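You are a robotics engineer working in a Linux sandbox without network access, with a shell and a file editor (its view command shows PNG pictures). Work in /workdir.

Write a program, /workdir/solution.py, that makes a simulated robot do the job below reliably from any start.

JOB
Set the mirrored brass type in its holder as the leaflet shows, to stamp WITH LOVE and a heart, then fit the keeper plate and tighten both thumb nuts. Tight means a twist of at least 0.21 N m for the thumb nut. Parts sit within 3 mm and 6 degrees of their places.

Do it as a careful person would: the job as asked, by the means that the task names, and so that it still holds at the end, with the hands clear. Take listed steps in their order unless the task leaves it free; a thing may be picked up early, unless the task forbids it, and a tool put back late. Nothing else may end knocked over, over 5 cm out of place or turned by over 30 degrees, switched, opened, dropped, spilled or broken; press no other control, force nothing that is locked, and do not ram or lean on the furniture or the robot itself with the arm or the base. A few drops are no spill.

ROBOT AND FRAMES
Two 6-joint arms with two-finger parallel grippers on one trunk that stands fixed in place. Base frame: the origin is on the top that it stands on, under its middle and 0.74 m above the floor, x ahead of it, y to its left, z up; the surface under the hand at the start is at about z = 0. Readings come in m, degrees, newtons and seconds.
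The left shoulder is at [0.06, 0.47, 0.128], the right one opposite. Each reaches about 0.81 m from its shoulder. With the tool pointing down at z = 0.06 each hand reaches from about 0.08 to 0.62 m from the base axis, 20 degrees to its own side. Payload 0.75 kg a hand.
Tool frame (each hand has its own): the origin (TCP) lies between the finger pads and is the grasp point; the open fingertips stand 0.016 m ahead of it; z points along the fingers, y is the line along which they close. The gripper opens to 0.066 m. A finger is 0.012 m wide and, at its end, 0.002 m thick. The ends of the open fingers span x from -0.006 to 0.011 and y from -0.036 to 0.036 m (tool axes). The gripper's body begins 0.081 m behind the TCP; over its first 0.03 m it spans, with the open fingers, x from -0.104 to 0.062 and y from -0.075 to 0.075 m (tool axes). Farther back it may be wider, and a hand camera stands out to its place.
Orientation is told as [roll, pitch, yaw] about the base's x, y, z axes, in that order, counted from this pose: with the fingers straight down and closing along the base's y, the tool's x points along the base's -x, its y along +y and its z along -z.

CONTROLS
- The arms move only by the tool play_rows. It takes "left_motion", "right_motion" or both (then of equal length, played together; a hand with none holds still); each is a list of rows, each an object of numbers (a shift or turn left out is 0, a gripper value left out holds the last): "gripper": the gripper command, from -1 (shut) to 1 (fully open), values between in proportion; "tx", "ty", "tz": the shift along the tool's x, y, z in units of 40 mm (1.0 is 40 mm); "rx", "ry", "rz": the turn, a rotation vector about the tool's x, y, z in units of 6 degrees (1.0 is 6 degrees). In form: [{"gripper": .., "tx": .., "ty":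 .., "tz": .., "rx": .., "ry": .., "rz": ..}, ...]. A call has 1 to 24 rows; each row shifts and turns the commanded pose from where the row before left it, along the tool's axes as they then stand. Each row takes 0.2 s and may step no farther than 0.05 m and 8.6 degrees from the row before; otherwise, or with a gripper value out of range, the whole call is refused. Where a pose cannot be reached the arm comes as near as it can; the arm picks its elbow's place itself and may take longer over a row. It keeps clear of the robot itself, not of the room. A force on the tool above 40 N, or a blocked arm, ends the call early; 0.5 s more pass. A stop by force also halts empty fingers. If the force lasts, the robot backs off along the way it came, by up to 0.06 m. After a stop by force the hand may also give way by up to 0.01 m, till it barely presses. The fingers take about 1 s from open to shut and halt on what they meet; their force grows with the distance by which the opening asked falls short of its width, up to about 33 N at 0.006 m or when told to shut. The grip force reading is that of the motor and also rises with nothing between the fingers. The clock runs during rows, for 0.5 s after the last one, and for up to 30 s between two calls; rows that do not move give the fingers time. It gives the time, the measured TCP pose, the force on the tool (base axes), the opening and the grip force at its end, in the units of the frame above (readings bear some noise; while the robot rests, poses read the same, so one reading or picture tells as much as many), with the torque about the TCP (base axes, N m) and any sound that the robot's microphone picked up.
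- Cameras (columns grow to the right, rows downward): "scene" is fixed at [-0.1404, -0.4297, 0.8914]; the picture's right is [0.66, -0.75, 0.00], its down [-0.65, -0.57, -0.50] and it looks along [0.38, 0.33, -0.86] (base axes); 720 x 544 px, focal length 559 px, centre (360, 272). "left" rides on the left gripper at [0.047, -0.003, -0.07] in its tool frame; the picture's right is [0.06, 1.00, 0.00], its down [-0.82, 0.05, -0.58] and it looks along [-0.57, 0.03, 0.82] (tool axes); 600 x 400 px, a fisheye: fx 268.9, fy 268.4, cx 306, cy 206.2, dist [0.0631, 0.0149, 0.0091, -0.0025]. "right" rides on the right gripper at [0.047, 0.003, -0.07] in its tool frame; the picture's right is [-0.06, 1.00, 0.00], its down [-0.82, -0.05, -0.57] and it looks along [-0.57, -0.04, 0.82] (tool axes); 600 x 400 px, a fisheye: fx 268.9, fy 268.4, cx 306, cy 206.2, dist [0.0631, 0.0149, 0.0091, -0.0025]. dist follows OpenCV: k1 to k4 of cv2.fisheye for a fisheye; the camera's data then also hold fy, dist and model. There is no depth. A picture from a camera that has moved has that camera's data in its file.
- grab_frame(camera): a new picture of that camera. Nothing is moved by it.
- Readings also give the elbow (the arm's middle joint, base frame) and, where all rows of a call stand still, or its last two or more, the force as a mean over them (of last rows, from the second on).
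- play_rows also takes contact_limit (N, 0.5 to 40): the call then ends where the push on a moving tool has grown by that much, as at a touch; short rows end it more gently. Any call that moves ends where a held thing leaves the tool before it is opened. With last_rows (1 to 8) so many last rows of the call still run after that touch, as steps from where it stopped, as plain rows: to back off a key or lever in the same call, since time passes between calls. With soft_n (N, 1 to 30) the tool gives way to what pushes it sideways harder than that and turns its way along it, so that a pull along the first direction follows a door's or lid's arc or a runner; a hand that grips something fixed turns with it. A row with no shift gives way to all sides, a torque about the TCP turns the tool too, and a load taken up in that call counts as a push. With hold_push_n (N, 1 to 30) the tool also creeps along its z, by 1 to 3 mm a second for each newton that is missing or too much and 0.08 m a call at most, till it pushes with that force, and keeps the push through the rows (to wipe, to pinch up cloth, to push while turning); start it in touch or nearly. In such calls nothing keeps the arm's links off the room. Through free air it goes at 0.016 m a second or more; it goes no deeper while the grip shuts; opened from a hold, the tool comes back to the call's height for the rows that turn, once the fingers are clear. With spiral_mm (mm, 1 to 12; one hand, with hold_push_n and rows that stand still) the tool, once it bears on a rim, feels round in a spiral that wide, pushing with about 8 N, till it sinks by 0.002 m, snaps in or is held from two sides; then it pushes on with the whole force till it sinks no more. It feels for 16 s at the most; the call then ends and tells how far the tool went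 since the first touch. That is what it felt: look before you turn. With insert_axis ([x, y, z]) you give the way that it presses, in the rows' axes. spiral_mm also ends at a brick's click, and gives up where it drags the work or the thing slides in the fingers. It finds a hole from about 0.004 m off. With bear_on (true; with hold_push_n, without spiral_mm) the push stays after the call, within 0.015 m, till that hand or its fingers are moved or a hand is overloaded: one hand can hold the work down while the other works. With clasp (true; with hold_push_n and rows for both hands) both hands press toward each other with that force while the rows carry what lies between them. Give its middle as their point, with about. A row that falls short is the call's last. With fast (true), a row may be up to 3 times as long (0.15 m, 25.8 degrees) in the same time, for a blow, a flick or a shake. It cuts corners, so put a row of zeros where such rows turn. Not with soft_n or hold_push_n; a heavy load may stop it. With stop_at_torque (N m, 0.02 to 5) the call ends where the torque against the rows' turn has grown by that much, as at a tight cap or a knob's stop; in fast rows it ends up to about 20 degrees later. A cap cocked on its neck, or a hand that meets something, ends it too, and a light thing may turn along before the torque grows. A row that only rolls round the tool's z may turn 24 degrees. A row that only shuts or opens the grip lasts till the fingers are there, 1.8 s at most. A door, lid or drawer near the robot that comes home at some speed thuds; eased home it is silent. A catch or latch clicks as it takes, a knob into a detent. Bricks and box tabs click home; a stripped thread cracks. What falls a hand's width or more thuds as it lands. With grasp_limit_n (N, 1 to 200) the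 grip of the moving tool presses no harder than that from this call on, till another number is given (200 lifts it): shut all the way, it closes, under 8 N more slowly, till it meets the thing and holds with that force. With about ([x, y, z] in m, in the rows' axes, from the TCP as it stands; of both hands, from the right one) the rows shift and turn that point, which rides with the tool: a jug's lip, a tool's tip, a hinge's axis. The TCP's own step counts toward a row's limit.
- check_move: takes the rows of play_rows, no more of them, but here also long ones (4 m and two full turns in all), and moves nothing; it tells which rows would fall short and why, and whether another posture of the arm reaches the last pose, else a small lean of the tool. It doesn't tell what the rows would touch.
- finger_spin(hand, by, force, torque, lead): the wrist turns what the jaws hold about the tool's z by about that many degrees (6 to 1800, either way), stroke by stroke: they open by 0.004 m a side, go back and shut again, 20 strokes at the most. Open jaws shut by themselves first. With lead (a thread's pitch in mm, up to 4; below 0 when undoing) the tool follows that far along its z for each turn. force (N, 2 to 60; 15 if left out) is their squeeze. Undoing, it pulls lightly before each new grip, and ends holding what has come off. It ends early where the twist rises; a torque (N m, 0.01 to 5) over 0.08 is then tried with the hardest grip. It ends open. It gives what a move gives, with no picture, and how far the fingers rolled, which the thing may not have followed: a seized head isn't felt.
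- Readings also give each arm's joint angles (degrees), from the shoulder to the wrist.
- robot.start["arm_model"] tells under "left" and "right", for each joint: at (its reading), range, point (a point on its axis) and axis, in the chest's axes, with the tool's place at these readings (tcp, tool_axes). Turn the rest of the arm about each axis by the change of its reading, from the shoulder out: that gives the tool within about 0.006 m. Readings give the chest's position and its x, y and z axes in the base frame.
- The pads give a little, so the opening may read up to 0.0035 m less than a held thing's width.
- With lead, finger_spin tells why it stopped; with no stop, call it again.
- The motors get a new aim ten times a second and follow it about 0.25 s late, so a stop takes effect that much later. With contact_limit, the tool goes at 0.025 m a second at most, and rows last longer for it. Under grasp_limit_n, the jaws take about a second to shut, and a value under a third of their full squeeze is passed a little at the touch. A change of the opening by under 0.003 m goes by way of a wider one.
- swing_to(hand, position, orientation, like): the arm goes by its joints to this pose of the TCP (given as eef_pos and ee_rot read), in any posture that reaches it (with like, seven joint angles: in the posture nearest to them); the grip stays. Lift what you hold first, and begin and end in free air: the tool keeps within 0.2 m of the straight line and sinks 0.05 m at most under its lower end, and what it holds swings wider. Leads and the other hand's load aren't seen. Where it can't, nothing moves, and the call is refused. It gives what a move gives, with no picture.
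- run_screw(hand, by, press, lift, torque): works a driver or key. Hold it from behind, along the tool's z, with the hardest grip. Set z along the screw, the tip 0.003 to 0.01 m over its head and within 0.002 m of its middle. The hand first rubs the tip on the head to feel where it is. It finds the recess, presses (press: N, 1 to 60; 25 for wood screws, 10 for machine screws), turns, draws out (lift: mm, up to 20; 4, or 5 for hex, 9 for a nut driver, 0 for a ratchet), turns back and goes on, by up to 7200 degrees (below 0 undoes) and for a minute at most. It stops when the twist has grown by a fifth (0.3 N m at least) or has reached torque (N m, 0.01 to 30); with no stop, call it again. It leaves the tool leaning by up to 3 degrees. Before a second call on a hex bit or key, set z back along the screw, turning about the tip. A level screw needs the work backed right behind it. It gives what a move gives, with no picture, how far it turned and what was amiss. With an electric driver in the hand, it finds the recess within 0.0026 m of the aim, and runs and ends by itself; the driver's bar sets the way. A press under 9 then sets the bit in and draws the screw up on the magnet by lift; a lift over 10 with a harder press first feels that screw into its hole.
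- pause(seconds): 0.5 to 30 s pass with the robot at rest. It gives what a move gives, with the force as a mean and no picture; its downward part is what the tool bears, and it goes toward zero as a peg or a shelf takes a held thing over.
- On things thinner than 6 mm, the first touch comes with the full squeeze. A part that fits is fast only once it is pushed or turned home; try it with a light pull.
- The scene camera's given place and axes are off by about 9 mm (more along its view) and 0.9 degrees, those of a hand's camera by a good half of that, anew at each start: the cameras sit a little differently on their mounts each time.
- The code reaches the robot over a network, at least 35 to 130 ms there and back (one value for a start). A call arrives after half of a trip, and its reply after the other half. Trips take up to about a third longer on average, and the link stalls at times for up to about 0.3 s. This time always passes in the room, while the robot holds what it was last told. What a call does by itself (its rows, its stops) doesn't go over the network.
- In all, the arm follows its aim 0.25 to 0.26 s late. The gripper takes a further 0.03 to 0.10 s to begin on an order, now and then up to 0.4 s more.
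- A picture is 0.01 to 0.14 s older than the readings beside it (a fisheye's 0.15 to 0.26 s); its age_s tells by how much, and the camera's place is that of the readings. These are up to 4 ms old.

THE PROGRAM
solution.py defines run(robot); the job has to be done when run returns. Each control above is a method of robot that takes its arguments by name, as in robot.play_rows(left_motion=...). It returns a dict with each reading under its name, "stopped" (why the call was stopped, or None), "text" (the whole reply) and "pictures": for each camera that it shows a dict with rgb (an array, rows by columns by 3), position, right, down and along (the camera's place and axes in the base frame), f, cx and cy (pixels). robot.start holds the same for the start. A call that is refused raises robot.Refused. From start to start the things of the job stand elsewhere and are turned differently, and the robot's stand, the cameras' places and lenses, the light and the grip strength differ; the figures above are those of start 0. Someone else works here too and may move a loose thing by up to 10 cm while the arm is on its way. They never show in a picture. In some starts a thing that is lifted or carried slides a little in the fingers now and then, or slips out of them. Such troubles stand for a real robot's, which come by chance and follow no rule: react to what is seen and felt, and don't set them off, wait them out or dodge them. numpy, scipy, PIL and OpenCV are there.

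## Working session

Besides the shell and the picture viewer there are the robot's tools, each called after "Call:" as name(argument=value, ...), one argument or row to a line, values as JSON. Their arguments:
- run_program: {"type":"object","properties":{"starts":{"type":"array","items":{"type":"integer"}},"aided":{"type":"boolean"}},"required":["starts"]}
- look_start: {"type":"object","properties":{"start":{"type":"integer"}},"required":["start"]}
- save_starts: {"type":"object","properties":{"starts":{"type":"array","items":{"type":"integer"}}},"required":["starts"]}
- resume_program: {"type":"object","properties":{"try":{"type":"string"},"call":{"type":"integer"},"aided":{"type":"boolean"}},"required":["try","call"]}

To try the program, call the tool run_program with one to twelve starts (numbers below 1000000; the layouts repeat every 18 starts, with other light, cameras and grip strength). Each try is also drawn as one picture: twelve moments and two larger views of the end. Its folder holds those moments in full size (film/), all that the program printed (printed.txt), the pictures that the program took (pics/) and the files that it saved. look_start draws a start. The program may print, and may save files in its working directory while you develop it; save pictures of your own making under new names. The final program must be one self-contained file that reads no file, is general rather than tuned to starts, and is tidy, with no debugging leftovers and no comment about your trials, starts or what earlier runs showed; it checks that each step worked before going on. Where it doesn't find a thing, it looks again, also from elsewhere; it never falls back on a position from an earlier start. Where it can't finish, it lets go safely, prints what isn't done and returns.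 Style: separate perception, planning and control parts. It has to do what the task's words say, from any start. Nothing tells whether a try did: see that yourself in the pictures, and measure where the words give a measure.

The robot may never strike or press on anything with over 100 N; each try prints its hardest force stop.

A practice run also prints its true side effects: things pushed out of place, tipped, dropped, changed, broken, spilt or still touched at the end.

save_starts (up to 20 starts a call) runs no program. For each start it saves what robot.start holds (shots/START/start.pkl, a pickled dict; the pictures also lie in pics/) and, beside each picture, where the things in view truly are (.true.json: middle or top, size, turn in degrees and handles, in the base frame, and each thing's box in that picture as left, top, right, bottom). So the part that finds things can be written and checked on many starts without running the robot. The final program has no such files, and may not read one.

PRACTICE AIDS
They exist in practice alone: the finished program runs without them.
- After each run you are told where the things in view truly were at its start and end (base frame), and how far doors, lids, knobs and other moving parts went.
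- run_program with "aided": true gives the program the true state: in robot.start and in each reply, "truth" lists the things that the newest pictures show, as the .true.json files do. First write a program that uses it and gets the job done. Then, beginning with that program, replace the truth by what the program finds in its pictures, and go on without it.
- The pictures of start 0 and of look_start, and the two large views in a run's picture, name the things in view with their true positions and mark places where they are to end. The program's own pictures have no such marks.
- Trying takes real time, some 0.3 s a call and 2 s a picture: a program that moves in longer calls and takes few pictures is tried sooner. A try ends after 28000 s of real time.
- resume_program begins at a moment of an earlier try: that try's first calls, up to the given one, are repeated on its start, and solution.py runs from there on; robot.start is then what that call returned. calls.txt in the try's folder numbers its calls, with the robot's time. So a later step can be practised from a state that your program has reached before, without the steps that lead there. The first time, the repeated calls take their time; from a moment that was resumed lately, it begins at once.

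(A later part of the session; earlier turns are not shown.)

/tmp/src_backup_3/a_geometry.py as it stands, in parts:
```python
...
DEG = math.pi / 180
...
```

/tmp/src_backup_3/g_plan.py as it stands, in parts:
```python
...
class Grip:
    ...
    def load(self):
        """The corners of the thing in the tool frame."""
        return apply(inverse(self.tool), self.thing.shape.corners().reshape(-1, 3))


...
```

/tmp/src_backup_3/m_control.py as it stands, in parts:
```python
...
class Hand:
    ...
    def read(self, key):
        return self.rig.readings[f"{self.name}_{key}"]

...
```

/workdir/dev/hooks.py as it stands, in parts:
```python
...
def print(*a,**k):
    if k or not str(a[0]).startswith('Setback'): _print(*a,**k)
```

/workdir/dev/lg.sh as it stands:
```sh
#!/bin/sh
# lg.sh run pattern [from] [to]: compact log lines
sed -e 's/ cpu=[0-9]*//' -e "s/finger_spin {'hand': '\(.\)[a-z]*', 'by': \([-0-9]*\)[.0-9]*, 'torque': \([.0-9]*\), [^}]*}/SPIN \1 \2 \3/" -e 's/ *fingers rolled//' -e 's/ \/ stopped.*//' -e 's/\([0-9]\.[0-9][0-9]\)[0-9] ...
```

```bash
cd /workdir; W=170 dev/lg.sh 032_start79 'SETBACK|STOP|ANCHOR|PUSHED|holder|row|thud' | head -90
```

```text
[57 t=110] holder [ 0.37 0.07 -0.14 0.04 0.02 -0.23] 0.84
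[65 t=121] holder [ 0.14 -1. 0.14 -0.05 0.02 -0.02] 0.82
[65 t=121] row [] W:[0.33 0.62]-0
[94 t=175] holder [-0.04 0.16 -0.11 0.03 0. -0.09] 0.87
[102 t=187] holder [-0.18 0.08 -0.17 0. -0.01 -0.1 ] 0.77
[102 t=187] row [] W:[0.23 0.18]-0 I:[0.14 1.14]-0
[110 t=200] holder [-0.75 0.08 -0.22 -0.05 0.01 -0.03] 0.87
[118 t=212] holder [-0.35 0.02 -0.05 0.01 -0. -0.18] 0.75
[118 t=212] row [] W:[0.26 0.19]-0 I:[0.01 0.71]-2 T:[-0.53 0.75]-0
[139 t=250] holder [-0.33 -0.27 -0.1 -0.01 0.02 -0.11] 0.88
[148 t=263] holder [-0.27 0.15 -0.11 0.03 -0.01 -0.15] 0.78
[148 t=263] row [] W:[ 0.33 -0.09]1 I:[-0.06 -0.44]-2 T:[-0.67 -0.85]-0 H:[0.09 0.04]1
[158 t=281] holder [ 0.3 0.02 -0.08 0.02 0.01 -0. ] 0.81
[165 t=290] holder [ 0.06 -0.65 -0.09 -0.08 0.01 -0.01] 0.76
[165 t=290] row [] W:[0.21 0.13]-1 I:[-0.03 -0.11]-1 T:[-0.68 -0.57]0 H:[0.22 0.48]-0 blank:[0.11 0.53]-0
[174 t=308] holder [ 0.29 -0.38 0.02 -0.04 0.03 0.03] 0.89
[189 t=334] holder [-1.28 0.01 -0.18 -0. -0.01 0.18] 0.7
[189 t=334] row ['W', 'I', 'T', 'H'] W:[0.21 0.13]-1 I:[-0.03 -0.11]-1 T:[-0.68 -0.57]0 H:[0.22 0.48]-0 blank:[0.11 0.53]-0 L:[0.24 4.3 ]0
[199 t=354] holder [-1.53 0.01 -0.08 0.01 0.03 0.17] 0.75
[199 t=354] PUSHED? [-1.58 -8.64 -0.02 -0.01 0. 0.19] 0.65 0.60
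[205 t=365] ANCHOR 0.73 [-1.48 -7.62 0.2 -0.1 -0.26 0.14]
[207 t=367] holder [ 0.15 -0.12 -0.15 -0.03 0.03 0.11] 0.73
[211 t=375] play_rows {'fast': False} STOP stopped in row 13 (left hand): the force on the tool passed its limit at 42 N (the readings are from after the stop); the comma
[211 t=375] SETBACK the left arm was stopped: stopped in row 13 (left hand): the force on the tool passed its limit at 42 N (the readings are from after the stop); the co
[226 t=398] play_rows {'fast': True} STOP stopped in row 9 (left hand): the held thing left the tool; the commanded pose is now the measured one | left joints allow a tur
[226 t=398] SETBACK the left arm was stopped: stopped in row 9 (left hand): the held thing left the tool; the commanded pose is now the measured one
[226 t=398] SETBACK the O has slipped out
[242 t=428] holder [-0.01 -0.49 -0.15 -0.01 0.04 -0.02] 0.71
[254 t=452] holder [ 0.46 -0.02 -0.09 0.06 0.03 0.09] 0.56
[254 t=452] row ['O'] W:[ 0. -1.39]-1 I:[ 0.22 -1.65]-2 T:[-0.49 -2.08]-0 H:[ 0.2 -2.38]-1 blank:[0.11 0.53]-0 L:[0.39 9.23]-0 O:[0.67 4.69]0
[259 t=460] SETBACK the O does not stand in the slot
[276 t=489] holder [ 0.39 -0.06 -0.07 -0.01 0.04 0.26] 0.72
[287 t=510] holder [ 1.86 0.01 -0.18 -0.02 0.04 0. ] 0.54
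[287 t=510] row ['W', 'I', 'T', 'H', 'L'] W:[ 0. -1.39]-1 I:[ 0.22 -1.65]-2 T:[-0.49 -2.08]-0 H:[ 0.2 -2.38]-1 blank:[0.11 0.53]-0 L:[0.39 9.23]-0 O:[-0.2 1.56]4
[307 t=547] play_rows {'fast': False} STOP stopped in row 8 (left hand): the held thing left the tool; the commanded pose is now the measured one | left joints allow a tu
[307 t=547] SETBACK the left arm was stopped: stopped in row 8 (left hand): the held thing left the tool; the commanded pose is now the measured one
[307 t=547] SETBACK the V has slipped out
[324 t=576] holder [ 1.61 0.01 -0.26 -0.03 0.03 0.01] 0.7
[324 t=576] PUSHED? [ 1.52 -7.63 -0.15 -0.01 -0. -0.02] 0.68 0.55
[330 t=586] ANCHOR 0.71 [ 1.74 -8.57 -0.1 0.07 -0.13 -0.01]
[332 t=589] holder [ 0.21 0.05 -0.04 -0. 0.03 0.04] 0.75
[335 t=596] play_rows {'fast': False} STOP stopped in row 13 (left hand): the force on the tool passed its limit at 46 N (the readings are from after the stop); the comma
[335 t=596] SETBACK the left arm was stopped: stopped in row 13 (left hand): the force on the tool passed its limit at 46 N (the readings are from after the stop); the co
[351 t=616] holder [ 0.26 -0.05 -0.18 -0.01 0.03 -0.08] 0.66
[354 t=624] play_rows {'fast': False} STOP stopped in row 13 (left hand): the force on the tool passed its limit at 44 N (the readings are from after the stop); the comma
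[354 t=624] SETBACK the left arm was stopped: stopped in row 13 (left hand): the force on the tool passed its limit at 44 N (the readings are from after the stop); the co
[369 t=644] holder [ 0.45 -0.16 0.02 0.01 0.03 -0. ] 0.76
[378 t=667] play_rows {'fast': False} STOP stopped in row 10 (left hand): the force on the tool passed its limit at 40 N (the readings are from after the stop); the comma
[378 t=667] SETBACK the left arm was stopped: stopped in row 10 (left hand): the force on the tool passed its limit at 40 N (the readings are from after the stop); the co
[421 t=738] holder [ 0.54 -0.25 -0.26 -0.02 0.03 -0.04] 0.65
[424 t=745] play_rows {'fast': False} STOP stopped in row 13 (left hand): the force on the tool passed its limit at 42 N (the readings are from after the stop); the comma
[424 t=745] SETBACK the left arm was stopped: stopped in row 13 (left hand): the force on the tool passed its limit at 42 N (the readings are from after the stop); the co
[440 t=767] holder [ 0.74 -0.51 -0.13 -0. 0.03 -0.01] 0.72
[443 t=774] play_rows {'fast': False} STOP stopped in row 12 (left hand): the force on the tool passed its limit at 44 N (the readings are from after the stop); the comma
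[443 t=774] SETBACK the left arm was stopped: stopped in row 12 (left hand): the force on the tool passed its limit at 44 N (the readings are from after the stop); the co
[458 t=795] holder [ 0.65 -0.57 -0.27 -0.02 0.03 -0.03] 0.68
[465 t=810] play_rows {'fast': False} STOP stopped in row 9 (left hand): the force on the tool passed its limit at 40 N (the readings are from after the stop); the comman
[465 t=810] SETBACK the left arm was stopped: stopped in row 9 (left hand): the force on the tool passed its limit at 40 N (the readings are from after the stop); the com
[481 t=831] holder [ 1. -0.02 -0.31 -0.03 0.03 -0.06] 0.69
[484 t=838] play_rows {'fast': False} STOP stopped in row 12 (left hand): the force on the tool passed its limit at 45 N (the readings are from after the stop); the comma
[484 t=838] SETBACK the left arm was stopped: stopped in row 12 (left hand): the force on the tool passed its limit at 45 N (the readings are from after the stop); the co
[497 t=857] play_rows {'fast': False} STOP stopped in row 8 (left hand): the held thing left the tool; the commanded pose is now the measured one | left joints allow a tu
[497 t=857] SETBACK the left arm was stopped: stopped in row 8 (left hand): the held thing left the tool; the commanded pose is now the measured one
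[497 t=857] SETBACK the V has slipped out
[525 t=909] play_rows {'fast': False} STOP stopped in row 8 (left hand): the held thing left the tool; the commanded pose is now the measured one | left joints allow a tu
[525 t=909] SETBACK the left arm was stopped: stopped in row 8 (left hand): the held thing left the tool; the commanded pose is now the measured one
[525 t=909] SETBACK the V has slipped out
[542 t=940] holder [ 0.98 -0.01 -0.18 -0.02 0.03 -0.09] 0.59
[545 t=947] play_rows {'fast': False} STOP stopped in row 13 (left hand): the force on the tool passed its limit at 44 N (the readings are from after the stop); the comma
[545 t=947] SETBACK the left arm was stopped: stopped in row 13 (left hand): the force on the tool passed its limit at 44 N (the readings are from after the stop); the co
[560 t=968] holder [ 1.15 0. -0.03 0. 0.03 -0.21] 0.64
[570 t=992] holder [ 1.51 0.01 -0. 0.01 0.03 -0.15] 0.53
[570 t=992] row ['O', 'V'] W:[ 0.18 -3.27]-1 I:[ 0.37 -3.51]-1 T:[-0.41 -3.87]-1 H:[ 0.22 -4.05]-1 blank:[0.11 0.53]-0 L:[-0.04 7.49]0 O:[-0.2 1.56]4 V:[ 1.07 -0.1 ]-0
[575 t=1000] SETBACK the V does not stand in the slot
[590 t=1027] SETBACK the left hand does not get down to the block
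[639 t=1121] holder [ 1.72 -0.17 -0.07 -0.02 0.04 -0.35] 0.88
[649 t=1140] SETBACK the V does not go into the slot
[664 t=1164] holder [ 1.81 -0.14 -0.05 -0.01 0.04 -0.05] 0.84
[674 t=1183] SETBACK the V does not go into the slot
[689 t=1206] holder [ 2.13 -0.04 -0.01 -0.01 0.04 -0.36] 0.88
[689 t=1206] PUSHED? [ 2.11 -3.49 -0. -0.01 -0.01 -0.25] 0.98 0.73
[695 t=1217] ANCHOR 0.69 [ 2.49 -3.37 0.12 0.05 -0.09 -0.21]
[697 t=1221] holder [-0.39 -0.07 -0.16 -0.02 0.03 -0. ] 0.95
[707 t=1240] SETBACK the V does not go into the slot
[722 t=1263] holder [-0.31 -0.19 -0.24 -0.03 0.03 -0.15] 0.94
[732 t=1282] SETBACK the V does not go into the slot
[747 t=1306] holder [ 0.19 -0.29 -0.1 -0.03 0.03 -0.05] 0.91
[758 t=1326] SETBACK the V does not go into the slot
[773 t=1349] holder [-0.01 -0.75 -0.21 -0.06 0.03 -0.09] 0.91
[784 t=1369] SETBACK the V does not go into the slot
```

View /workdir/runs/032_start79/film.png

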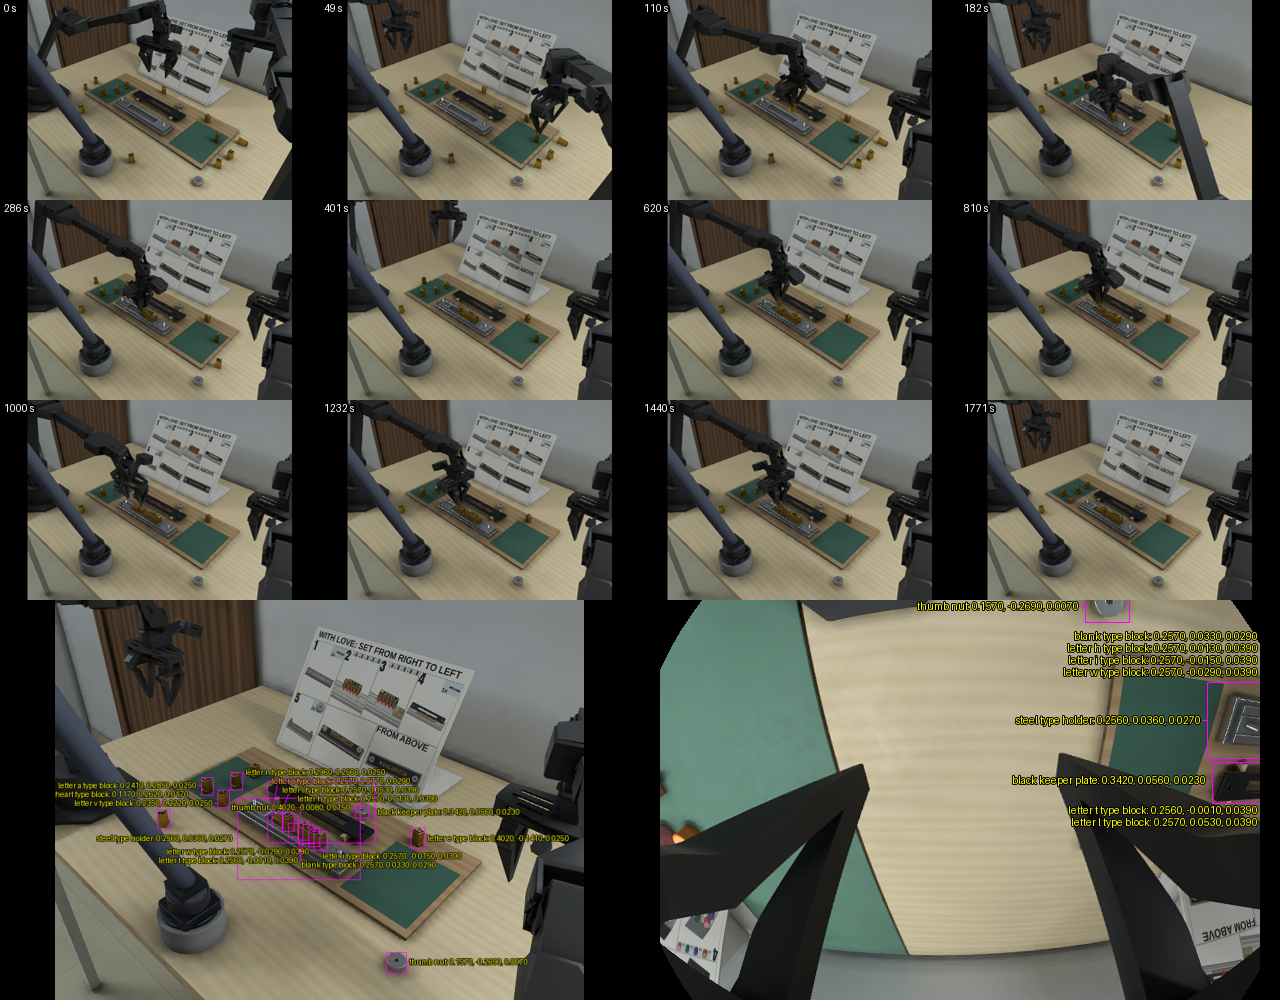

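```bash
cd /workdir; W=170 dev/lg.sh 032_start79 '.' 148 211 | cut -c1-170; cat dev/h1.py
```

```text
[148 t=263] holder [-0.27 0.15 -0.11 0.03 -0.01 -0.15] 0.78
[148 t=263] row [] W:[ 0.33 -0.09]1 I:[-0.06 -0.44]-2 T:[-0.67 -0.85]-0 H:[0.09 0.04]1
[151 t=269] approach blank blank True True [-0.06 0.21 -0.05 -0.01 -0.01 -0.64]
[153 t=274] pick blank left ease 0.91 open 32 lean 0 err [-0.24 -0.23 -0.81 -0.07 -0.38 -0.48]
[154 t=274] width -1.3 32.6
[158 t=281] held True [ 2.83 0.22 -0.53 0.65 -4.88 0.13]
[158 t=281] holder [ 0.3 0.02 -0.08 0.02 0.01 -0. ] 0.81
[158 t=281] in hand blank 1.0 1.0
[159 t=282] steer [ 0. 3.74 40. ] [-0.18 3.42 39. ] [ 0.34 0.06 -0.17] -1.1
[160 t=284] steer [ 0. 2.74 12. ] [ 0.61 1.99 13.11] [-0.08 -0.09 0.03] 0.9
[161 t=286] steer [0. 2.74 2.3 ] [0.65 2.07 3.91] [-0.19 -0.18 -0.26] 1.8
[162 t=288] steer [ 0. 0.6 -1. ] [ 0.11 0.53 -0.01] [-0.29 -0.16 -0.26] 0.6
[165 t=290] holder [ 0.06 -0.65 -0.09 -0.08 0.01 -0.01] 0.76
[165 t=290] row [] W:[0.21 0.13]-1 I:[-0.03 -0.11]-1 T:[-0.68 -0.57]0 H:[0.22 0.48]-0 blank:[0.11 0.53]-0
[168 t=296] approach L L True True [ 0.17 -0.32 -0.02 -0.03 0.01 0.46]
[170 t=300] pick L right ease 1.00 open 32 lean 0 err [-0.57 0.69 -1.22 0.04 0.18 -0.05]
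[171 t=301] width -1.0 33.0
[174 t=308] held True [ 1.9 -0.06 1.57 -0.11 -4.51 0.01]
[174 t=308] holder [ 0.29 -0.38 0.02 -0.04 0.03 0.03] 0.89
[174 t=308] in hand L 0.86 1.0
[175 t=310] steer [ 0. 4.23 40. ] [-2.57 -1.52 33.62] [ 0.08 0.11 -0.22] 0.5
[176 t=312] steer [ 0. 4.23 40. ] [-3.86 -4.54 37.88] [-0.42 0.21 -0.24] -1.4
[177 t=313] steer [ 0. 4.23 40. ] [-2.39 -2.12 40.61] [ 0.37 -0.18 -0.01] -0.1
[178 t=314] steer [ 0. 4.23 40. ] [-2.45 -3.07 35.86] [-0.13 -0.08 -0.01] 0.4
[179 t=316] steer [ 0. 3.23 12. ] [-0.86 8.28 24.11] [ 1.77 -0.39 0.27] 7.0
[180 t=318] steer [0. 3.23 2.3 ] [-1.51 7.68 6.17] [ 0.87 -0.4 0.3 ] 5.4
[181 t=320] steer [0. 3.23 2.3 ] [-0.81 7.73 5.29] [ 0.67 -0.4 0.18] 3.6
[182 t=323] steer [ 0. 0.6 -1. ] [-0.61 7.1 3.17] [ 1.26 -0.6 0.45] 3.8
[183 t=325] steer [ 0.24 -2. -1. ] [-1.4 3.99 2.99] [ 1.16 -0.4 0.36] 3.2
[184 t=327] steer [ 0.8 -3.35 -1. ] [-2.24 1.32 2.33] [ 0.56 -0.3 0.35] 1.8
[185 t=329] steer [ 1.7 -3.64 -1. ] [-2.33 1.03 2.23] [ 0.56 -0.3 0.35] 0.9
[186 t=332] steer [ 2.63 -3.81 -1. ] [-2.11 1.03 0.43] [ 0.56 -0.29 0.35] 4.3
[189 t=334] holder [-1.28 0.01 -0.18 -0. -0.01 0.18] 0.7
[189 t=334] row ['W', 'I', 'T', 'H'] W:[0.21 0.13]-1 I:[-0.03 -0.11]-1 T:[-0.68 -0.57]0 H:[0.22 0.48]-0 blank:[0.11 0.53]-0 L:[0.24 4.3 ]0
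[193 t=344] approach O O True True [ 0.29 0.1 -0.02 -0.02 -0. -1.11]
[195 t=348] pick O left ease 1.00 open 32 lean 0 err [-0.1 -0.55 -1.05 0.15 0.15 -0.39]
[196 t=348] width -1.1 33.2
[199 t=354] held True [ 0.15 0.07 0.9 0.14 0.79 -0.23]
[199 t=354] holder [-1.53 0.01 -0.08 0.01 0.03 0.17] 0.75
[199 t=354] PUSHED? [-1.58 -8.64 -0.02 -0.01 0. 0.19] 0.65 0.60
[205 t=365] ANCHOR 0.73 [-1.48 -7.62 0.2 -0.1 -0.26 0.14]
[207 t=367] held True [-0.34 -0.06 0.44 0.32 -0.14 0.66]
[207 t=367] holder [ 0.15 -0.12 -0.15 -0.03 0.03 0.11] 0.73
[207 t=367] in hand O 0.83 -1.0
[208 t=369] steer [ 0. 8. 40.] [ 0.35 5.67 41.4 ] [-0.11 -0.18 0.28] 1.3
[209 t=370] steer [ 0. 8. 40.] [-0.71 7.77 38.58] [0.14 0.19 0.2 ] -0.6
[210 t=371] steer [ 0. 7. 12.] [ 0.93 1.58 32.04] [-1.91 -0.82 -0.25] 23.3
[211 t=375] play_rows {'fast': False} STOP stopped in row 13 (left hand): the force on the tool passed its limit at 42 N (the readings are from after the stop); the comma
[211 t=375] SETBACK the left arm was stopped: stopped in row 13 (left hand): the force on the tool passed its limit at 42 N (the readings are from after the stop); the co
exec(open('/workdir/dev/env.py').read())
ims=[]
for a in sys.argv[1:]:
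    run,n=a.split(':'); n=int(n); D=pickle.load(open(f'/workdir/runs/{run}/dump.pkl','rb'))
    class R: start=D['start']
    rig=Rig(R); p=getpic(run,n,rig); im=p.rgb.copy()
    cv2.putText(im,a,(3,15),0,.5,(255,255,255)); ims.append(im)
save('/tmp/m.png',grid(ims,2))
```

```bash
cd /workdir; cat src/m_control.py; cat src/e_things.py | sed -n 1,200p
```

```text
# ======================================================================================
# Control: the arms
# ======================================================================================

class Rig:
    """The robot with its latest readings and its two hands."""

    def __init__(self, robot):
        self.robot, self.readings = robot, robot.start
        self.hands = [Hand(self, "left", 1), Hand(self, "right", -1)]

    def call(self, control, **arguments):
        try:
            reply = getattr(self.robot, control)(**arguments)
        except self.robot.Refused as refusal:
            raise Setback(f"{control} was refused: {refusal}") from refusal
        if "left_eef_pos" in reply:
            self.readings = reply
        return reply


class Hand:
    """One arm, moved by true poses.

    Friction lets each joint stand still while its command crosses a dead band. The hand keeps
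    track of how far the command lies from the middle of that band (the lead) and takes up the slack.
    """

    STILL = np.array([0.06, 0.08, 0.1, 0.1, 0.1, 0.1]) * DEG

    def __init__(self, rig, name, side):
        self.rig, self.name, self.side = rig, name, side
        self.linkage = Linkage(rig.readings, name)
        self.eye = Eye(self.linkage, rig.readings["pictures"][name], self.read_pose())
        self.lead = np.zeros(6)
        self.held = None  # the Grip on what the hand holds
        self.failed = []  # tool poses at which a grasp has failed

    def read(self, key):
        return self.rig.readings[f"{self.name}_{key}"]

    def read_pose(self):
        roll, pitch, yaw = np.array(self.read("ee_rot")) * DEG
        return tool_pose(self.read("eef_pos"), yaw, pitch, roll)

    @property
    def joints(self):
        return self.linkage.solve(self.read_pose())

    @property
    def tool(self):
        return self.eye.tool(self.joints)

    @property
    def opening(self):
        return self.read("gripper_width")

    @property
    def twist(self):
        """The torque, friction included, with which the wrist rolls clockwise."""
        return float(-self.read_pose()[:3, 2] @ self.read("ft_torque"))

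    @property
    def carried(self):
        """The pose of the thing that is held."""
        return self.tool @ inverse(self.held.tool)

    @property
    def skin(self):
        """Points on the fingers and on what they hold."""
        if self.held:
            return np.vstack([finger_skin(self.held.width), self.held.load])
        return finger_skin(FULL_OPENING)

    def look(self):
        data = self.rig.call("grab_frame", camera=self.name)["pictures"][self.name]
        picture = Picture(data["rgb"], self.eye, self.joints, self.opening)
        picture.cover_fingers()
        return picture

    def send(self, rows, **options):
        """Plays rows; false if the torque that was asked for has ended them."""
        for start in range(0, len(rows), 24):
            before = self.joints
            reply = self.rig.call("play_rows", **{f"{self.name}_motion": rows[start:start + 24]}, **options)
            self.lead = self.lead + before - self.joints  # what the hand grips may have pulled the arm along
            if reply["stopped"]:
                self.lead = np.zeros(6)
                if "stop_at_torque" in options and "torque" in reply["stopped"]:
                    return False
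                raise Setback(f"the {self.name} arm was stopped: {reply['stopped']}")
        return True

    def grip(self, opening):
        self.send([{"gripper": 2 * opening / FULL_OPENING - 1}])

    def roll(self, angle, step=24 * DEG, torque=None, rest=0):
        """Rolls the wrist alone, clockwise as seen from above; true if that torque has stopped it."""
        count = max(math.ceil(abs(angle) / step), 1)
        rows = [{"rz": float(angle / count / (6 * DEG))}] * count + [{}] * rest
        if not self.send(rows, **({"stop_at_torque": torque} if torque else {})):
            return True
        self.lead[5] = math.copysign(self.dead_band(self.joints)[1][5], angle)
        return False

    def dead_band(self, joints):
        """Middle and half width of each joint's dead band; the shoulder's grows with the reach."""
        upper, fore, _ = self.linkage.links
        reach = upper * math.sin(joints[1]) + fore * math.sin(joints[1] + joints[2]) - 0.45
        return (np.array([0, -3.4 * reach, 0, 0, 0, 0]) * DEG,
                np.array([0.3, 0.58 + 1.3 * reach, 0.4, 0.12, 0.13, 0.27]) * DEG)

    def follow(self, goals, opening=None, touch=False, rest=0):
        """Leads the joints through a list of goals; with touch, something may hold them back."""
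        first = self.joints
        at, side = first, np.zeros(6)
        commands = [first + self.dead_band(first)[0] + self.lead]
        for goal in goals:
            moves = np.abs(goal - at) > self.STILL
            side, at = np.where(moves, np.sign(goal - at), side), np.where(moves, goal, at)
            for joints in [first, goal] if len(commands) == 1 and len(goals) > 1 else [goal]:
                middle, band = self.dead_band(joints)
                commands.append(joints + middle + side * band)
        poses = [self.linkage.forward(command) for command in commands]
        poses[1:] = [part for a, b in zip(poses, poses[1:]) for part in divided(a, b, 0.13, 24 * DEG)]
        steps = [step_between(a, b) / ([40 * MM] * 3 + [6 * DEG] * 3) for a, b in zip(poses, poses[1:])]
        rows = [dict(zip(("tx", "ty", "tz", "rx", "ry", "rz"), map(float, step))) for step in steps]
        if opening is not None:
            rows[0]["gripper"] = 2 * opening / FULL_OPENING - 1
        self.send(rows + [{}] * rest, fast=any(length(s[:3]) > 1.24 or length(s[3:]) > 1.42 for s in steps))
        middle, band = self.dead_band(self.joints)
        self.lead = commands[-1] - middle - self.joints
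        if not touch:
            travel = np.abs(self.joints - first)
            driven = (side != 0) & (travel > self.STILL)
            surprise = np.where(driven, side * band, np.clip(self.lead, -band, band)) - self.lead
            self.lead += surprise * (1 if travel.max() > 12 * DEG or np.abs(surprise).max() > 0.9 * DEG else 0.5)

    def move(self, *targets, step=12 * MM, **options):
        """Goes through tool poses on straight lines."""
        poses = (self.tool,) + targets
        goals = [self.eye.joints(part) for a, b in zip(poses, poses[1:]) for part in divided(a, b, step, 8 * DEG)]
        self.follow(eased(self.joints, goals), **options)

    def carry(self, *targets, **options):
        """The same with poses of the thing that is held."""
        self.move(*(target @ self.held.tool for target in targets), **options)

    def rise(self):
        """Goes straight up to the height for travel."""
        target = lifted(self.tool, self.skin)
        if target[2, 3] > self.tool[2, 3] + 5 * MM:
            self.move(target, step=15 * MM, rest=1)


# ======================================================================================
# Perception: blocks, nuts and the leaflet
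# ======================================================================================

ON_TABLE = stiffness([6 * MM] * 2, 0.1 * MM, [0.1 * DEG] * 2, 10 * DEG)
LOOSELY = stiffness([5 * MM] * 2, 1.5 * MM, [6 * DEG] * 3)


class Thing:
    """A movable thing. A block's name is None till its letter has been read."""

    def __init__(self, shape, where, name=None):
        self.shape, self.pose, self.name = shape, where, name
        self.views = []  # pictures that show it where it now is
        self.sure = False  # whether it has been told from close by
        self.confirmed = False  # whether a search has just found it where a single look had missed it

    @property
    def middle(self):
        return apply(self.pose, (0, 0, self.shape.height / 2))

    @property
    def standing(self):
        return tilt_of(self.pose[:3, 2]) < (7 if self.shape is NUT else 20) * DEG


def trust_about(where, trust, frame=None):
    """Carries an information matrix from a frame (by default the world's axes) to a thing."""
    change = adjoint(pose(where[:3, :3]) if frame is None else inverse(frame) @ where)
    return change.T @ trust @ change


def rest_poses(shape):
    """Poses in which a block rests with its middle over the origin.

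    It may stand, stand on its head, lie flat or lie on its edge.
    """
    lean = math.atan2(FOOT_HALF - SHANK_HALF, shape.height - FOOT_TOP)
    poses = []
    for turn in np.eye(3), rot_x(180 * DEG), rot_z(90 * DEG) @ rot_x(90 * DEG), rot_y(90 * DEG + lean):
        middle, corners = turn[:, 2] * shape.height / 2, shape.corners() @ turn.T
        poses.append(pose(turn, (-middle[0], -middle[1], -corners[..., 2].min())))
    return poses


def brass_vote(colours):
    """From -1 to 1; glare tells nothing."""
    vote = np.clip((yellowness(colours) - 0.36) / 0.14, -1, 1)
    return np.where(colours[..., 1] > 248, np.maximum(vote, 0), vote)


class Patch:
    """A square cut from a picture round a point, with cells of a fixed size at that point."""

    CELL = 1.2 * MM

    def __init__(self, picture, centre, half):
        self.picture, self.size = picture, 2 * round(half / self.CELL) + 1
        self.scale = picture.lens.focal[0] * self.CELL / length(centre - picture.camera[:3, 3])
        self.corner = picture.project(centre) - self.scale * (self.size // 2)
        self.indices = np.stack(np.meshgrid(*[np.arange(self.size)] * 2), -1)

    def cells(self, points):
        return (self.picture.project(points) - self.corner) / self.scale

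    def draw(self, guesses, grow):
        """The silhouette of each guess (shape, pose): 1 on brass and 2 on a black top."""
        canvases = np.zeros((len(guesses), self.size, self.size), np.uint8)
        boxes = {shape: shape.corners(grow) for shape in (LETTER, BLANK)}
        corners = self.cells(np.array([apply(where, boxes[shape]) for shape, where in guesses]))
        corners = np.round(corners * 16).astype(np.int32)
        for canvas, (foot, shank), (shape, where) in zip(canvases, corners, guesses):
            for group in foot, shank:
                cv2.fillConvexPoly(canvas, cv2.convexHull(group), 1, shift=4)
            if shape.black_top and (self.picture.camera[:3, 3] - where[:3, 3]) @ where[:3, 2] > shape.height:
                cv2.fillConvexPoly(canvas, shank[[1, 3, 7, 5]], 2, shift=4)
        return canvases

    def votes(self, others):
        """Votes for brass and for a letter's face; where other blocks are, nothing is told."""
        pixels = self.corner + self.scale * self.indices
        colours = self.picture.sample(pixels)
        yellow, light = yellowness(colours), colours.mean(-1)
        dark = np.minimum((0.5 - light / self.picture.light) / 0.12, (0.65 - yellow) / 0.15)
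        dark = np.minimum(dark, -green_vote(colours))
        pale = np.minimum((0.2 - np.abs(yellow - 0.35)) / 0.06, 0.6)
        shown = self.picture.shows(pixels)
        if others:
            shown &= ~self.draw([(other.shape, other.pose) for other in others], 0.3 * MM).any(0)
        return [np.float32(vote * shown) for vote in (brass_vote(colours), np.clip(np.maximum(dark, pale), -1, 1))]


def cover_scores(picture, guesses, offsets, others):
    """How well each guess (shape, pose), shifted by each offset, covers a block in the picture.

    The score is the area in square millimetres that agrees, less the area that does not and
    less the brass just outside the silhouette. A black top counts only along with brass.
    """
    centre = np.mean([apply(where, (0, 0, shape.height / 2)) for shape, where in guesses], 0)
    inner, outer = Patch(picture, centre, 26 * MM), Patch(picture, centre, 48 * MM)
    brass, face = outer.votes(others)
    places = inner.indices.reshape(-1, 2) + (outer.cells(centre + offsets) - inner.size // 2)[:, None]
    brass, face = (cv2.remap(v, places.astype(np.float32), None, cv2.INTER_LINEAR) for v in (brass, face))
    drawn = inner.draw(guesses, -0.5 * MM)
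    ring = np.array([cv2.dilate(d, np.ones((5, 5), np.uint8)) for d in drawn]) * (drawn == 0) > 0
    body, top, beyond = (mask.reshape(len(guesses), -1).astype(np.float32) @ votes.T for mask, votes in
                         ((drawn == 1, brass), (drawn == 2, face), (ring, np.maximum(brass, 0))))
    return (body + np.minimum(top, 3 * np.maximum(body, 0)) - 1.5 * beyond) * (Patch.CELL / MM) ** 2


def best_views(pictures, point, count):
    """The nearest pictures that show the surroundings of a point, from as many sides as may be."""
    around = point + np.vstack([np.eye(3), -np.eye(3)]) * 12 * MM
    views = [p for p in pictures if p.shows(p.project(around)).sum() >= 5]
    chosen = []
    while views and len(chosen) < count:
        def merit(picture):
            ray = picture.camera[:3, 3] - point
            alike = max((unit(ray) @ unit(c.camera[:3, 3] - point) for c in chosen), default=0)
            return length(ray) * (1 + max(alike, 0) ** 8)
        chosen.append(min(views, key=merit))
        views.remove(chosen[-1])
    return chosen


def mark_rim(picture, points, normals, where, reach, cue):
    """Seeks a flat rim that is given by points and their outward normals."""
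    pixels = picture.project(apply(where, points))
    along = picture.project(apply(where, points + 1e-4 * cross(UP, normals))) - pixels
    keep = picture.shows(pixels) & ((picture.camera[:3, 3] - where[:3, 3]) @ where[:3, 2] > 0)
    return Marks(picture, points[keep], pixels[keep], unit(along[keep])[:, ::-1] * [-1, 1], reach, cue)


def mark_glyph(picture, name, where, reach):
    return mark_rim(picture, GLYPHS[name].points, GLYPHS[name].normals, where, reach,
                    lambda colours: -0.1 * brightness(colours))


def fit_glyph(pictures, block):
    """Moves a standing block onto its letter alone; gives the share of the rim that fits."""
    block.pose, share = fit_edges(lambda where, reach: [mark_glyph(p, block.name, where, reach) for p in pictures],
                                  block.pose, (2.5, 2), trust_about(block.pose, ON_TABLE))
    return share


def fit_block(pictures, block, reaches, trust):
    """Moves a block onto its edges and its letter; gives the share of the edges that fit."""
    def mark(where, reach):
        marks = []
        for picture in pictures:
            points, pixels, normals, outer = block.shape.outline(picture, where, True)
            facing = unit(picture.camera[:3, 3] - block.middle) @ where[:3, 2]
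            if block.name in GLYPHS and reach <= 3 and facing > 0.6:
                outer &= points[:, 2] < block.shape.height - 0.1 * MM
                marks.append(mark_glyph(picture, block.name, where, reach))
            marks.append(Marks(picture, points[outer], pixels[outer], normals[outer], reach, block.shape.cue))
        return marks

    block.pose, share = fit_edges(mark, block.pose, reaches, trust)
    return share


def read_letter(pictures, where, quarters=(0, 1, 2, 3), names=GLYPHS):
    """Likeness of a block's face to each letter, and the block's pose if it were that letter."""
    steps = np.arange(-20, 21) * Glyph.CELL
    face = np.stack(np.broadcast_arrays(steps[:, None], steps[None], GLYPH_TOP), -1)
    best = {name: (-1.0, where) for name in names}
    for quarter, nudge in itertools.product(quarters, (-7, 0, 7)):
        turned = where @ pose(rot_z((90 * quarter + nudge) * DEG))
        scores, total = dict.fromkeys(names, 0), 0
        for picture in pictures:
            ray = apply(inverse(turned), picture.camera[:3, 3]) - face[20, 20]
            # Only the part of the letter's plane behind which the black plate is seen counts.
            middle = 16 + np.clip(ray[:2] / ray[2], -1, 1) * (GLYPH_TOP - LETTER.height) / Glyph.CELL
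            (top, left), (bottom, right) = np.clip(np.round([middle - (15, 14), middle + (16, 15)]), 0, 33).astype(int)
            light = picture.sample(picture.project(apply(turned, face[top:bottom + 8, left:right + 8]))).mean(-1)
            weight = (unit(ray)[2] / length(ray)) ** 3
            total += weight
            for name in names:
                scores[name] += weight * cv2.matchTemplate(light, GLYPHS[name].image[top:bottom, left:right],
                                                           cv2.TM_CCOEFF_NORMED)
        for name in names:
            if scores[name].max() / total > best[name][0]:
                offset = (np.array(np.unravel_index(scores[name].argmax(), (9, 9))) - 4) * Glyph.CELL
                best[name] = float(scores[name].max() / total), turned @ shift(*offset, 0)
    return best


def alike(first, second):
    """Whether two poses of a block are nearly the same, but for half a turn about its length."""
    step = inverse(first) @ second
    return length(step[:3, 3]) < 8 * MM and step[2, 2] > 0.9 and abs(step[0, 0]) > 0.9


def search_block(pictures, seed, ground, others):
    """The block that best explains the brass round a seed, and the mean area that it explains."""
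    views = best_views(pictures, seed, 5)
    if not views:
```

```bash
cd /workdir; cat > /tmp/a.py <<'E'
exec(open('/workdir/dev/env.py').read())
D=pickle.load(open('/workdir/runs/032_start79/dump.pkl','rb'))
for m in D['mov']:
    if 172<=m['n']<=187:
        print(m['n'],m['hand'],len(m['cs']),'touch',m.get('touch'),'fast',m['fast'])
        print('   q0  ',m['q0']/DEG); print('   cmd0',m['cs'][0]/DEG); print('   cmd1',m['cs'][-1]/DEG); print('   q1  ',m['q1']/DEG, ' goal-q1',(m['goal']-m['q1'])/DEG if 'goal' in m else None, 'lead',m['lead']/DEG)
E
python3 /tmp/a.py | cut -c1-220; grep -E "^ *17[3-9]|^ *18[0-2]" runs/032_start79/calls.txt | cut -c1-200
```

```text
172 right 9 touch False fast False
   q0   [  45.67    6.93  123.87    0.88   47.56   25.07]
   cmd0 [  45.72    7.19  124.08    1.11   47.55   24.77]
   cmd1 [ 45.43  -1.62 115.77   1.19  63.76  24.55]
   q1   [ 45.71  -1.41 116.76   0.72  63.45  25.29]  goal-q1 [-0.03 -0.00 -0.26  0.18 -0.18 -0.24] lead [  0.18   8.59   7.57   0.05 -16.31   0.01]
173 right 22 touch False fast False
   q0   [ 45.71  -1.41 116.76   0.72  63.45  25.29]
   cmd0 [ 45.43  -1.62 115.77   1.19  63.76  24.55]
   cmd1 [  70.42   62.53   18.22    1.76   96.73  161.27]
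   q1   [  70.25   62.64   18.84    1.05   96.76  160.79]  goal-q1 [-0.10 -0.72  2.31  0.70 -1.46  0.33] lead [ -24.58  -64.39   97.53   -0.20  -33.18 -135.74]
175 right 5 touch False fast False
   q0   [  70.25   62.64   18.84    1.05   96.76  160.79]
   cmd0 [  70.42   62.53   18.22    1.76   96.73  161.27]
   cmd1 [  70.91   67.04   12.84    0.66  101.90  161.88]
   q1   [  70.73   67.89   12.84    0.32  101.80  161.62]  goal-q1 [-0.01 -0.67  0.53 -0.15  0.17 -0.25] lead [-0.18 -4.52  5.60  0.85 -4.90 -0.56]
176 right 4 touch False fast False
   q0   [  70.73   67.89   12.84    0.32  101.80  161.62]
   cmd0 [  70.91   67.04   12.84    0.66  101.90  161.88]
   cmd1 [  70.59   65.38   13.58    0.59  102.15  161.21]
   q1   [  70.78   67.48   12.84    0.26  102.71  161.66]  goal-q1 [-0.05 -0.26  0.53 -0.09 -0.74 -0.29] lead [ 0.25  0.82 -0.13 -0.13 -0.70  0.10]
177 right 4 touch False fast False
   q0   [  70.78   67.48   12.84    0.26  102.71  161.66]
   cmd0 [  70.59   65.38   13.58    0.59  102.15  161.21]
   cmd1 [  70.59   65.25   13.84    0.66  101.52  161.06]
   q1   [  70.77   67.20   12.84    0.12  102.12  161.41]  goal-q1 [-0.04  0.03  0.53  0.05 -0.15 -0.04] lead [-0.04 -0.59  0.67 -0.03  0.35 -0.16]
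178 right 4 touch False fast False
   q0   [  70.77   67.20   12.84    0.12  102.12  161.41]
   cmd0 [  70.59   65.25   13.84    0.66  101.52  161.06]
   cmd1 [  70.61   66.81   14.00    0.66  101.50  161.31]
   q1   [  70.78   67.45   13.29    0.06  101.92  161.41]  goal-q1 [-0.05 -0.22  0.08  0.12  0.05 -0.04] lead [-0.05 -0.98  0.21  0.12 -0.01 -0.29]
179 right 6 touch False fast False
   q0   [  70.78   67.45   13.29    0.06  101.92  161.41]
   cmd0 [  70.61   66.81   14.00    0.66  101.50  161.31]
   cmd1 [  70.63   69.26   13.54    0.78   99.05  161.36]
   q1   [  70.88   68.80   12.84    0.38   99.12  161.34]  goal-q1 [-0.15  0.95  0.53 -0.20  0.32  0.06] lead [-0.15 -0.72  0.89 -0.21  2.70  0.02]
180 right 11 touch True fast False
   q0   [  70.88   68.80   12.84    0.38   99.12  161.34]
   cmd0 [  70.63   69.26   13.54    0.78   99.05  161.36]
   cmd1 [  70.35   67.98   17.34    0.35   96.82  161.66]
   q1   [  71.06   69.13   15.67    0.09   96.81  161.48]  goal-q1 [-0.32 -0.11  1.01  0.09  0.06 -0.03] lead [-0.33  0.42 -2.43  0.41  2.18 -0.08]
181 right 9 touch True fast False
   q0   [  71.06   69.13   15.67    0.09   96.81  161.48]
   cmd0 [  70.35   67.98   17.34    0.35   96.82  161.66]
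   cmd1 [  70.35   67.98   17.34    0.47   96.82  161.39]
   q1   [  71.03   69.84   14.45    0.03   97.51  161.54]  goal-q1 [-0.28 -0.83  2.22  0.16 -0.64 -0.09] lead [-0.58 -1.58  2.62  0.04 -0.77  0.18]
182 right 9 touch True fast False
   q0   [  71.03   69.84   14.45    0.03   97.51  161.54]
   cmd0 [  70.35   67.98   17.34    0.47   96.82  161.39]
   cmd1 [  70.27   66.38   21.11    0.58   94.66  161.07]
   q1   [  70.99   67.64   19.14    0.03   94.39  161.30]  goal-q1 [-0.33 -0.25  1.35  0.16  0.30  0.11] lead [-0.55  0.62 -2.06  0.16  2.35  0.16]
183 right 10 touch True fast False
   q0   [  70.99   67.64   19.14    0.03   94.39  161.30]
   cmd0 [  70.27   66.38   21.11    0.58   94.66  161.07]
   cmd1 [  70.16   65.17   23.48    0.58   93.52  161.24]
   q1   [  70.90   66.25   21.89    0.18   93.19  161.32]  goal-q1 [-0.35 -0.09  0.99 -0.00  0.34 -0.01] lead [-0.54  0.39 -1.00  0.12  1.37 -0.18]
184 right 9 touch True fast False
   q0   [  70.90   66.25   21.89    0.18   93.19  161.32]
   cmd0 [  70.16   65.17   23.48    0.58   93.52  161.24]
   cmd1 [  70.07   64.65   24.49    0.45   93.02  160.88]
   q1   [  70.94   66.06   22.38    0.09   93.48  161.35]  goal-q1 [-0.48 -0.44  1.52  0.09 -0.45 -0.13] lead [-0.68 -0.66  0.89  0.21 -0.08 -0.04]
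185 right 9 touch True fast False
   q0   [  70.94   66.06   22.38    0.09   93.48  161.35]
   cmd0 [  70.07   64.65   24.49    0.45   93.02  160.88]
   cmd1 [  69.97   64.66   24.47    0.44   93.03  160.78]
   q1   [  70.94   65.91   22.70    0.09   93.32  161.35]  goal-q1 [-0.57 -0.27  1.18  0.08 -0.27 -0.22] lead [-0.78 -1.03  1.60  0.09 -0.41 -0.40]
186 right 9 touch True fast False
   q0   [  70.94   65.91   22.70    0.09   93.32  161.35]
   cmd0 [  69.97   64.66   24.47    0.44   93.03  160.78]
   cmd1 [  69.88   64.73   24.34    0.43   93.09  160.69]
   q1   [  70.92   65.92   23.02    0.09   92.99  161.33]  goal-q1 [-0.64 -0.21  0.72  0.07  0.12 -0.30] lead [-0.85 -1.03  1.26  0.08 -0.07 -0.47]
187 right 2 touch None fast None
   q0   [  70.92   65.92   23.02    0.09   92.99  161.33]
   cmd0 [  69.88   64.73   24.34    0.43   93.09  160.69]
   cmd1 [  69.88   64.73   24.34    0.43   93.09  160.69]
   q1   [ 70.35  65.92  23.01  -0.08  94.10 161.27]  goal-q1 None lead [-0.38 -0.96  1.13  0.24 -1.12 -0.50]
173 308.2 s play_rows
174 308.2 s grab_frame
175 310.2 s play_rows
176 311.6 s play_rows
177 312.7 s play_rows
178 313.9 s play_rows
179 315.5 s play_rows
180 318.2 s play_rows
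181 320.4 s play_rows
182 322.6 s play_rows
```

```bash
cd /workdir; python3 dev/h1.py 032_start79:165 032_start79:174 032_start79:189 032_start79:199
```

```text
(no output)
```

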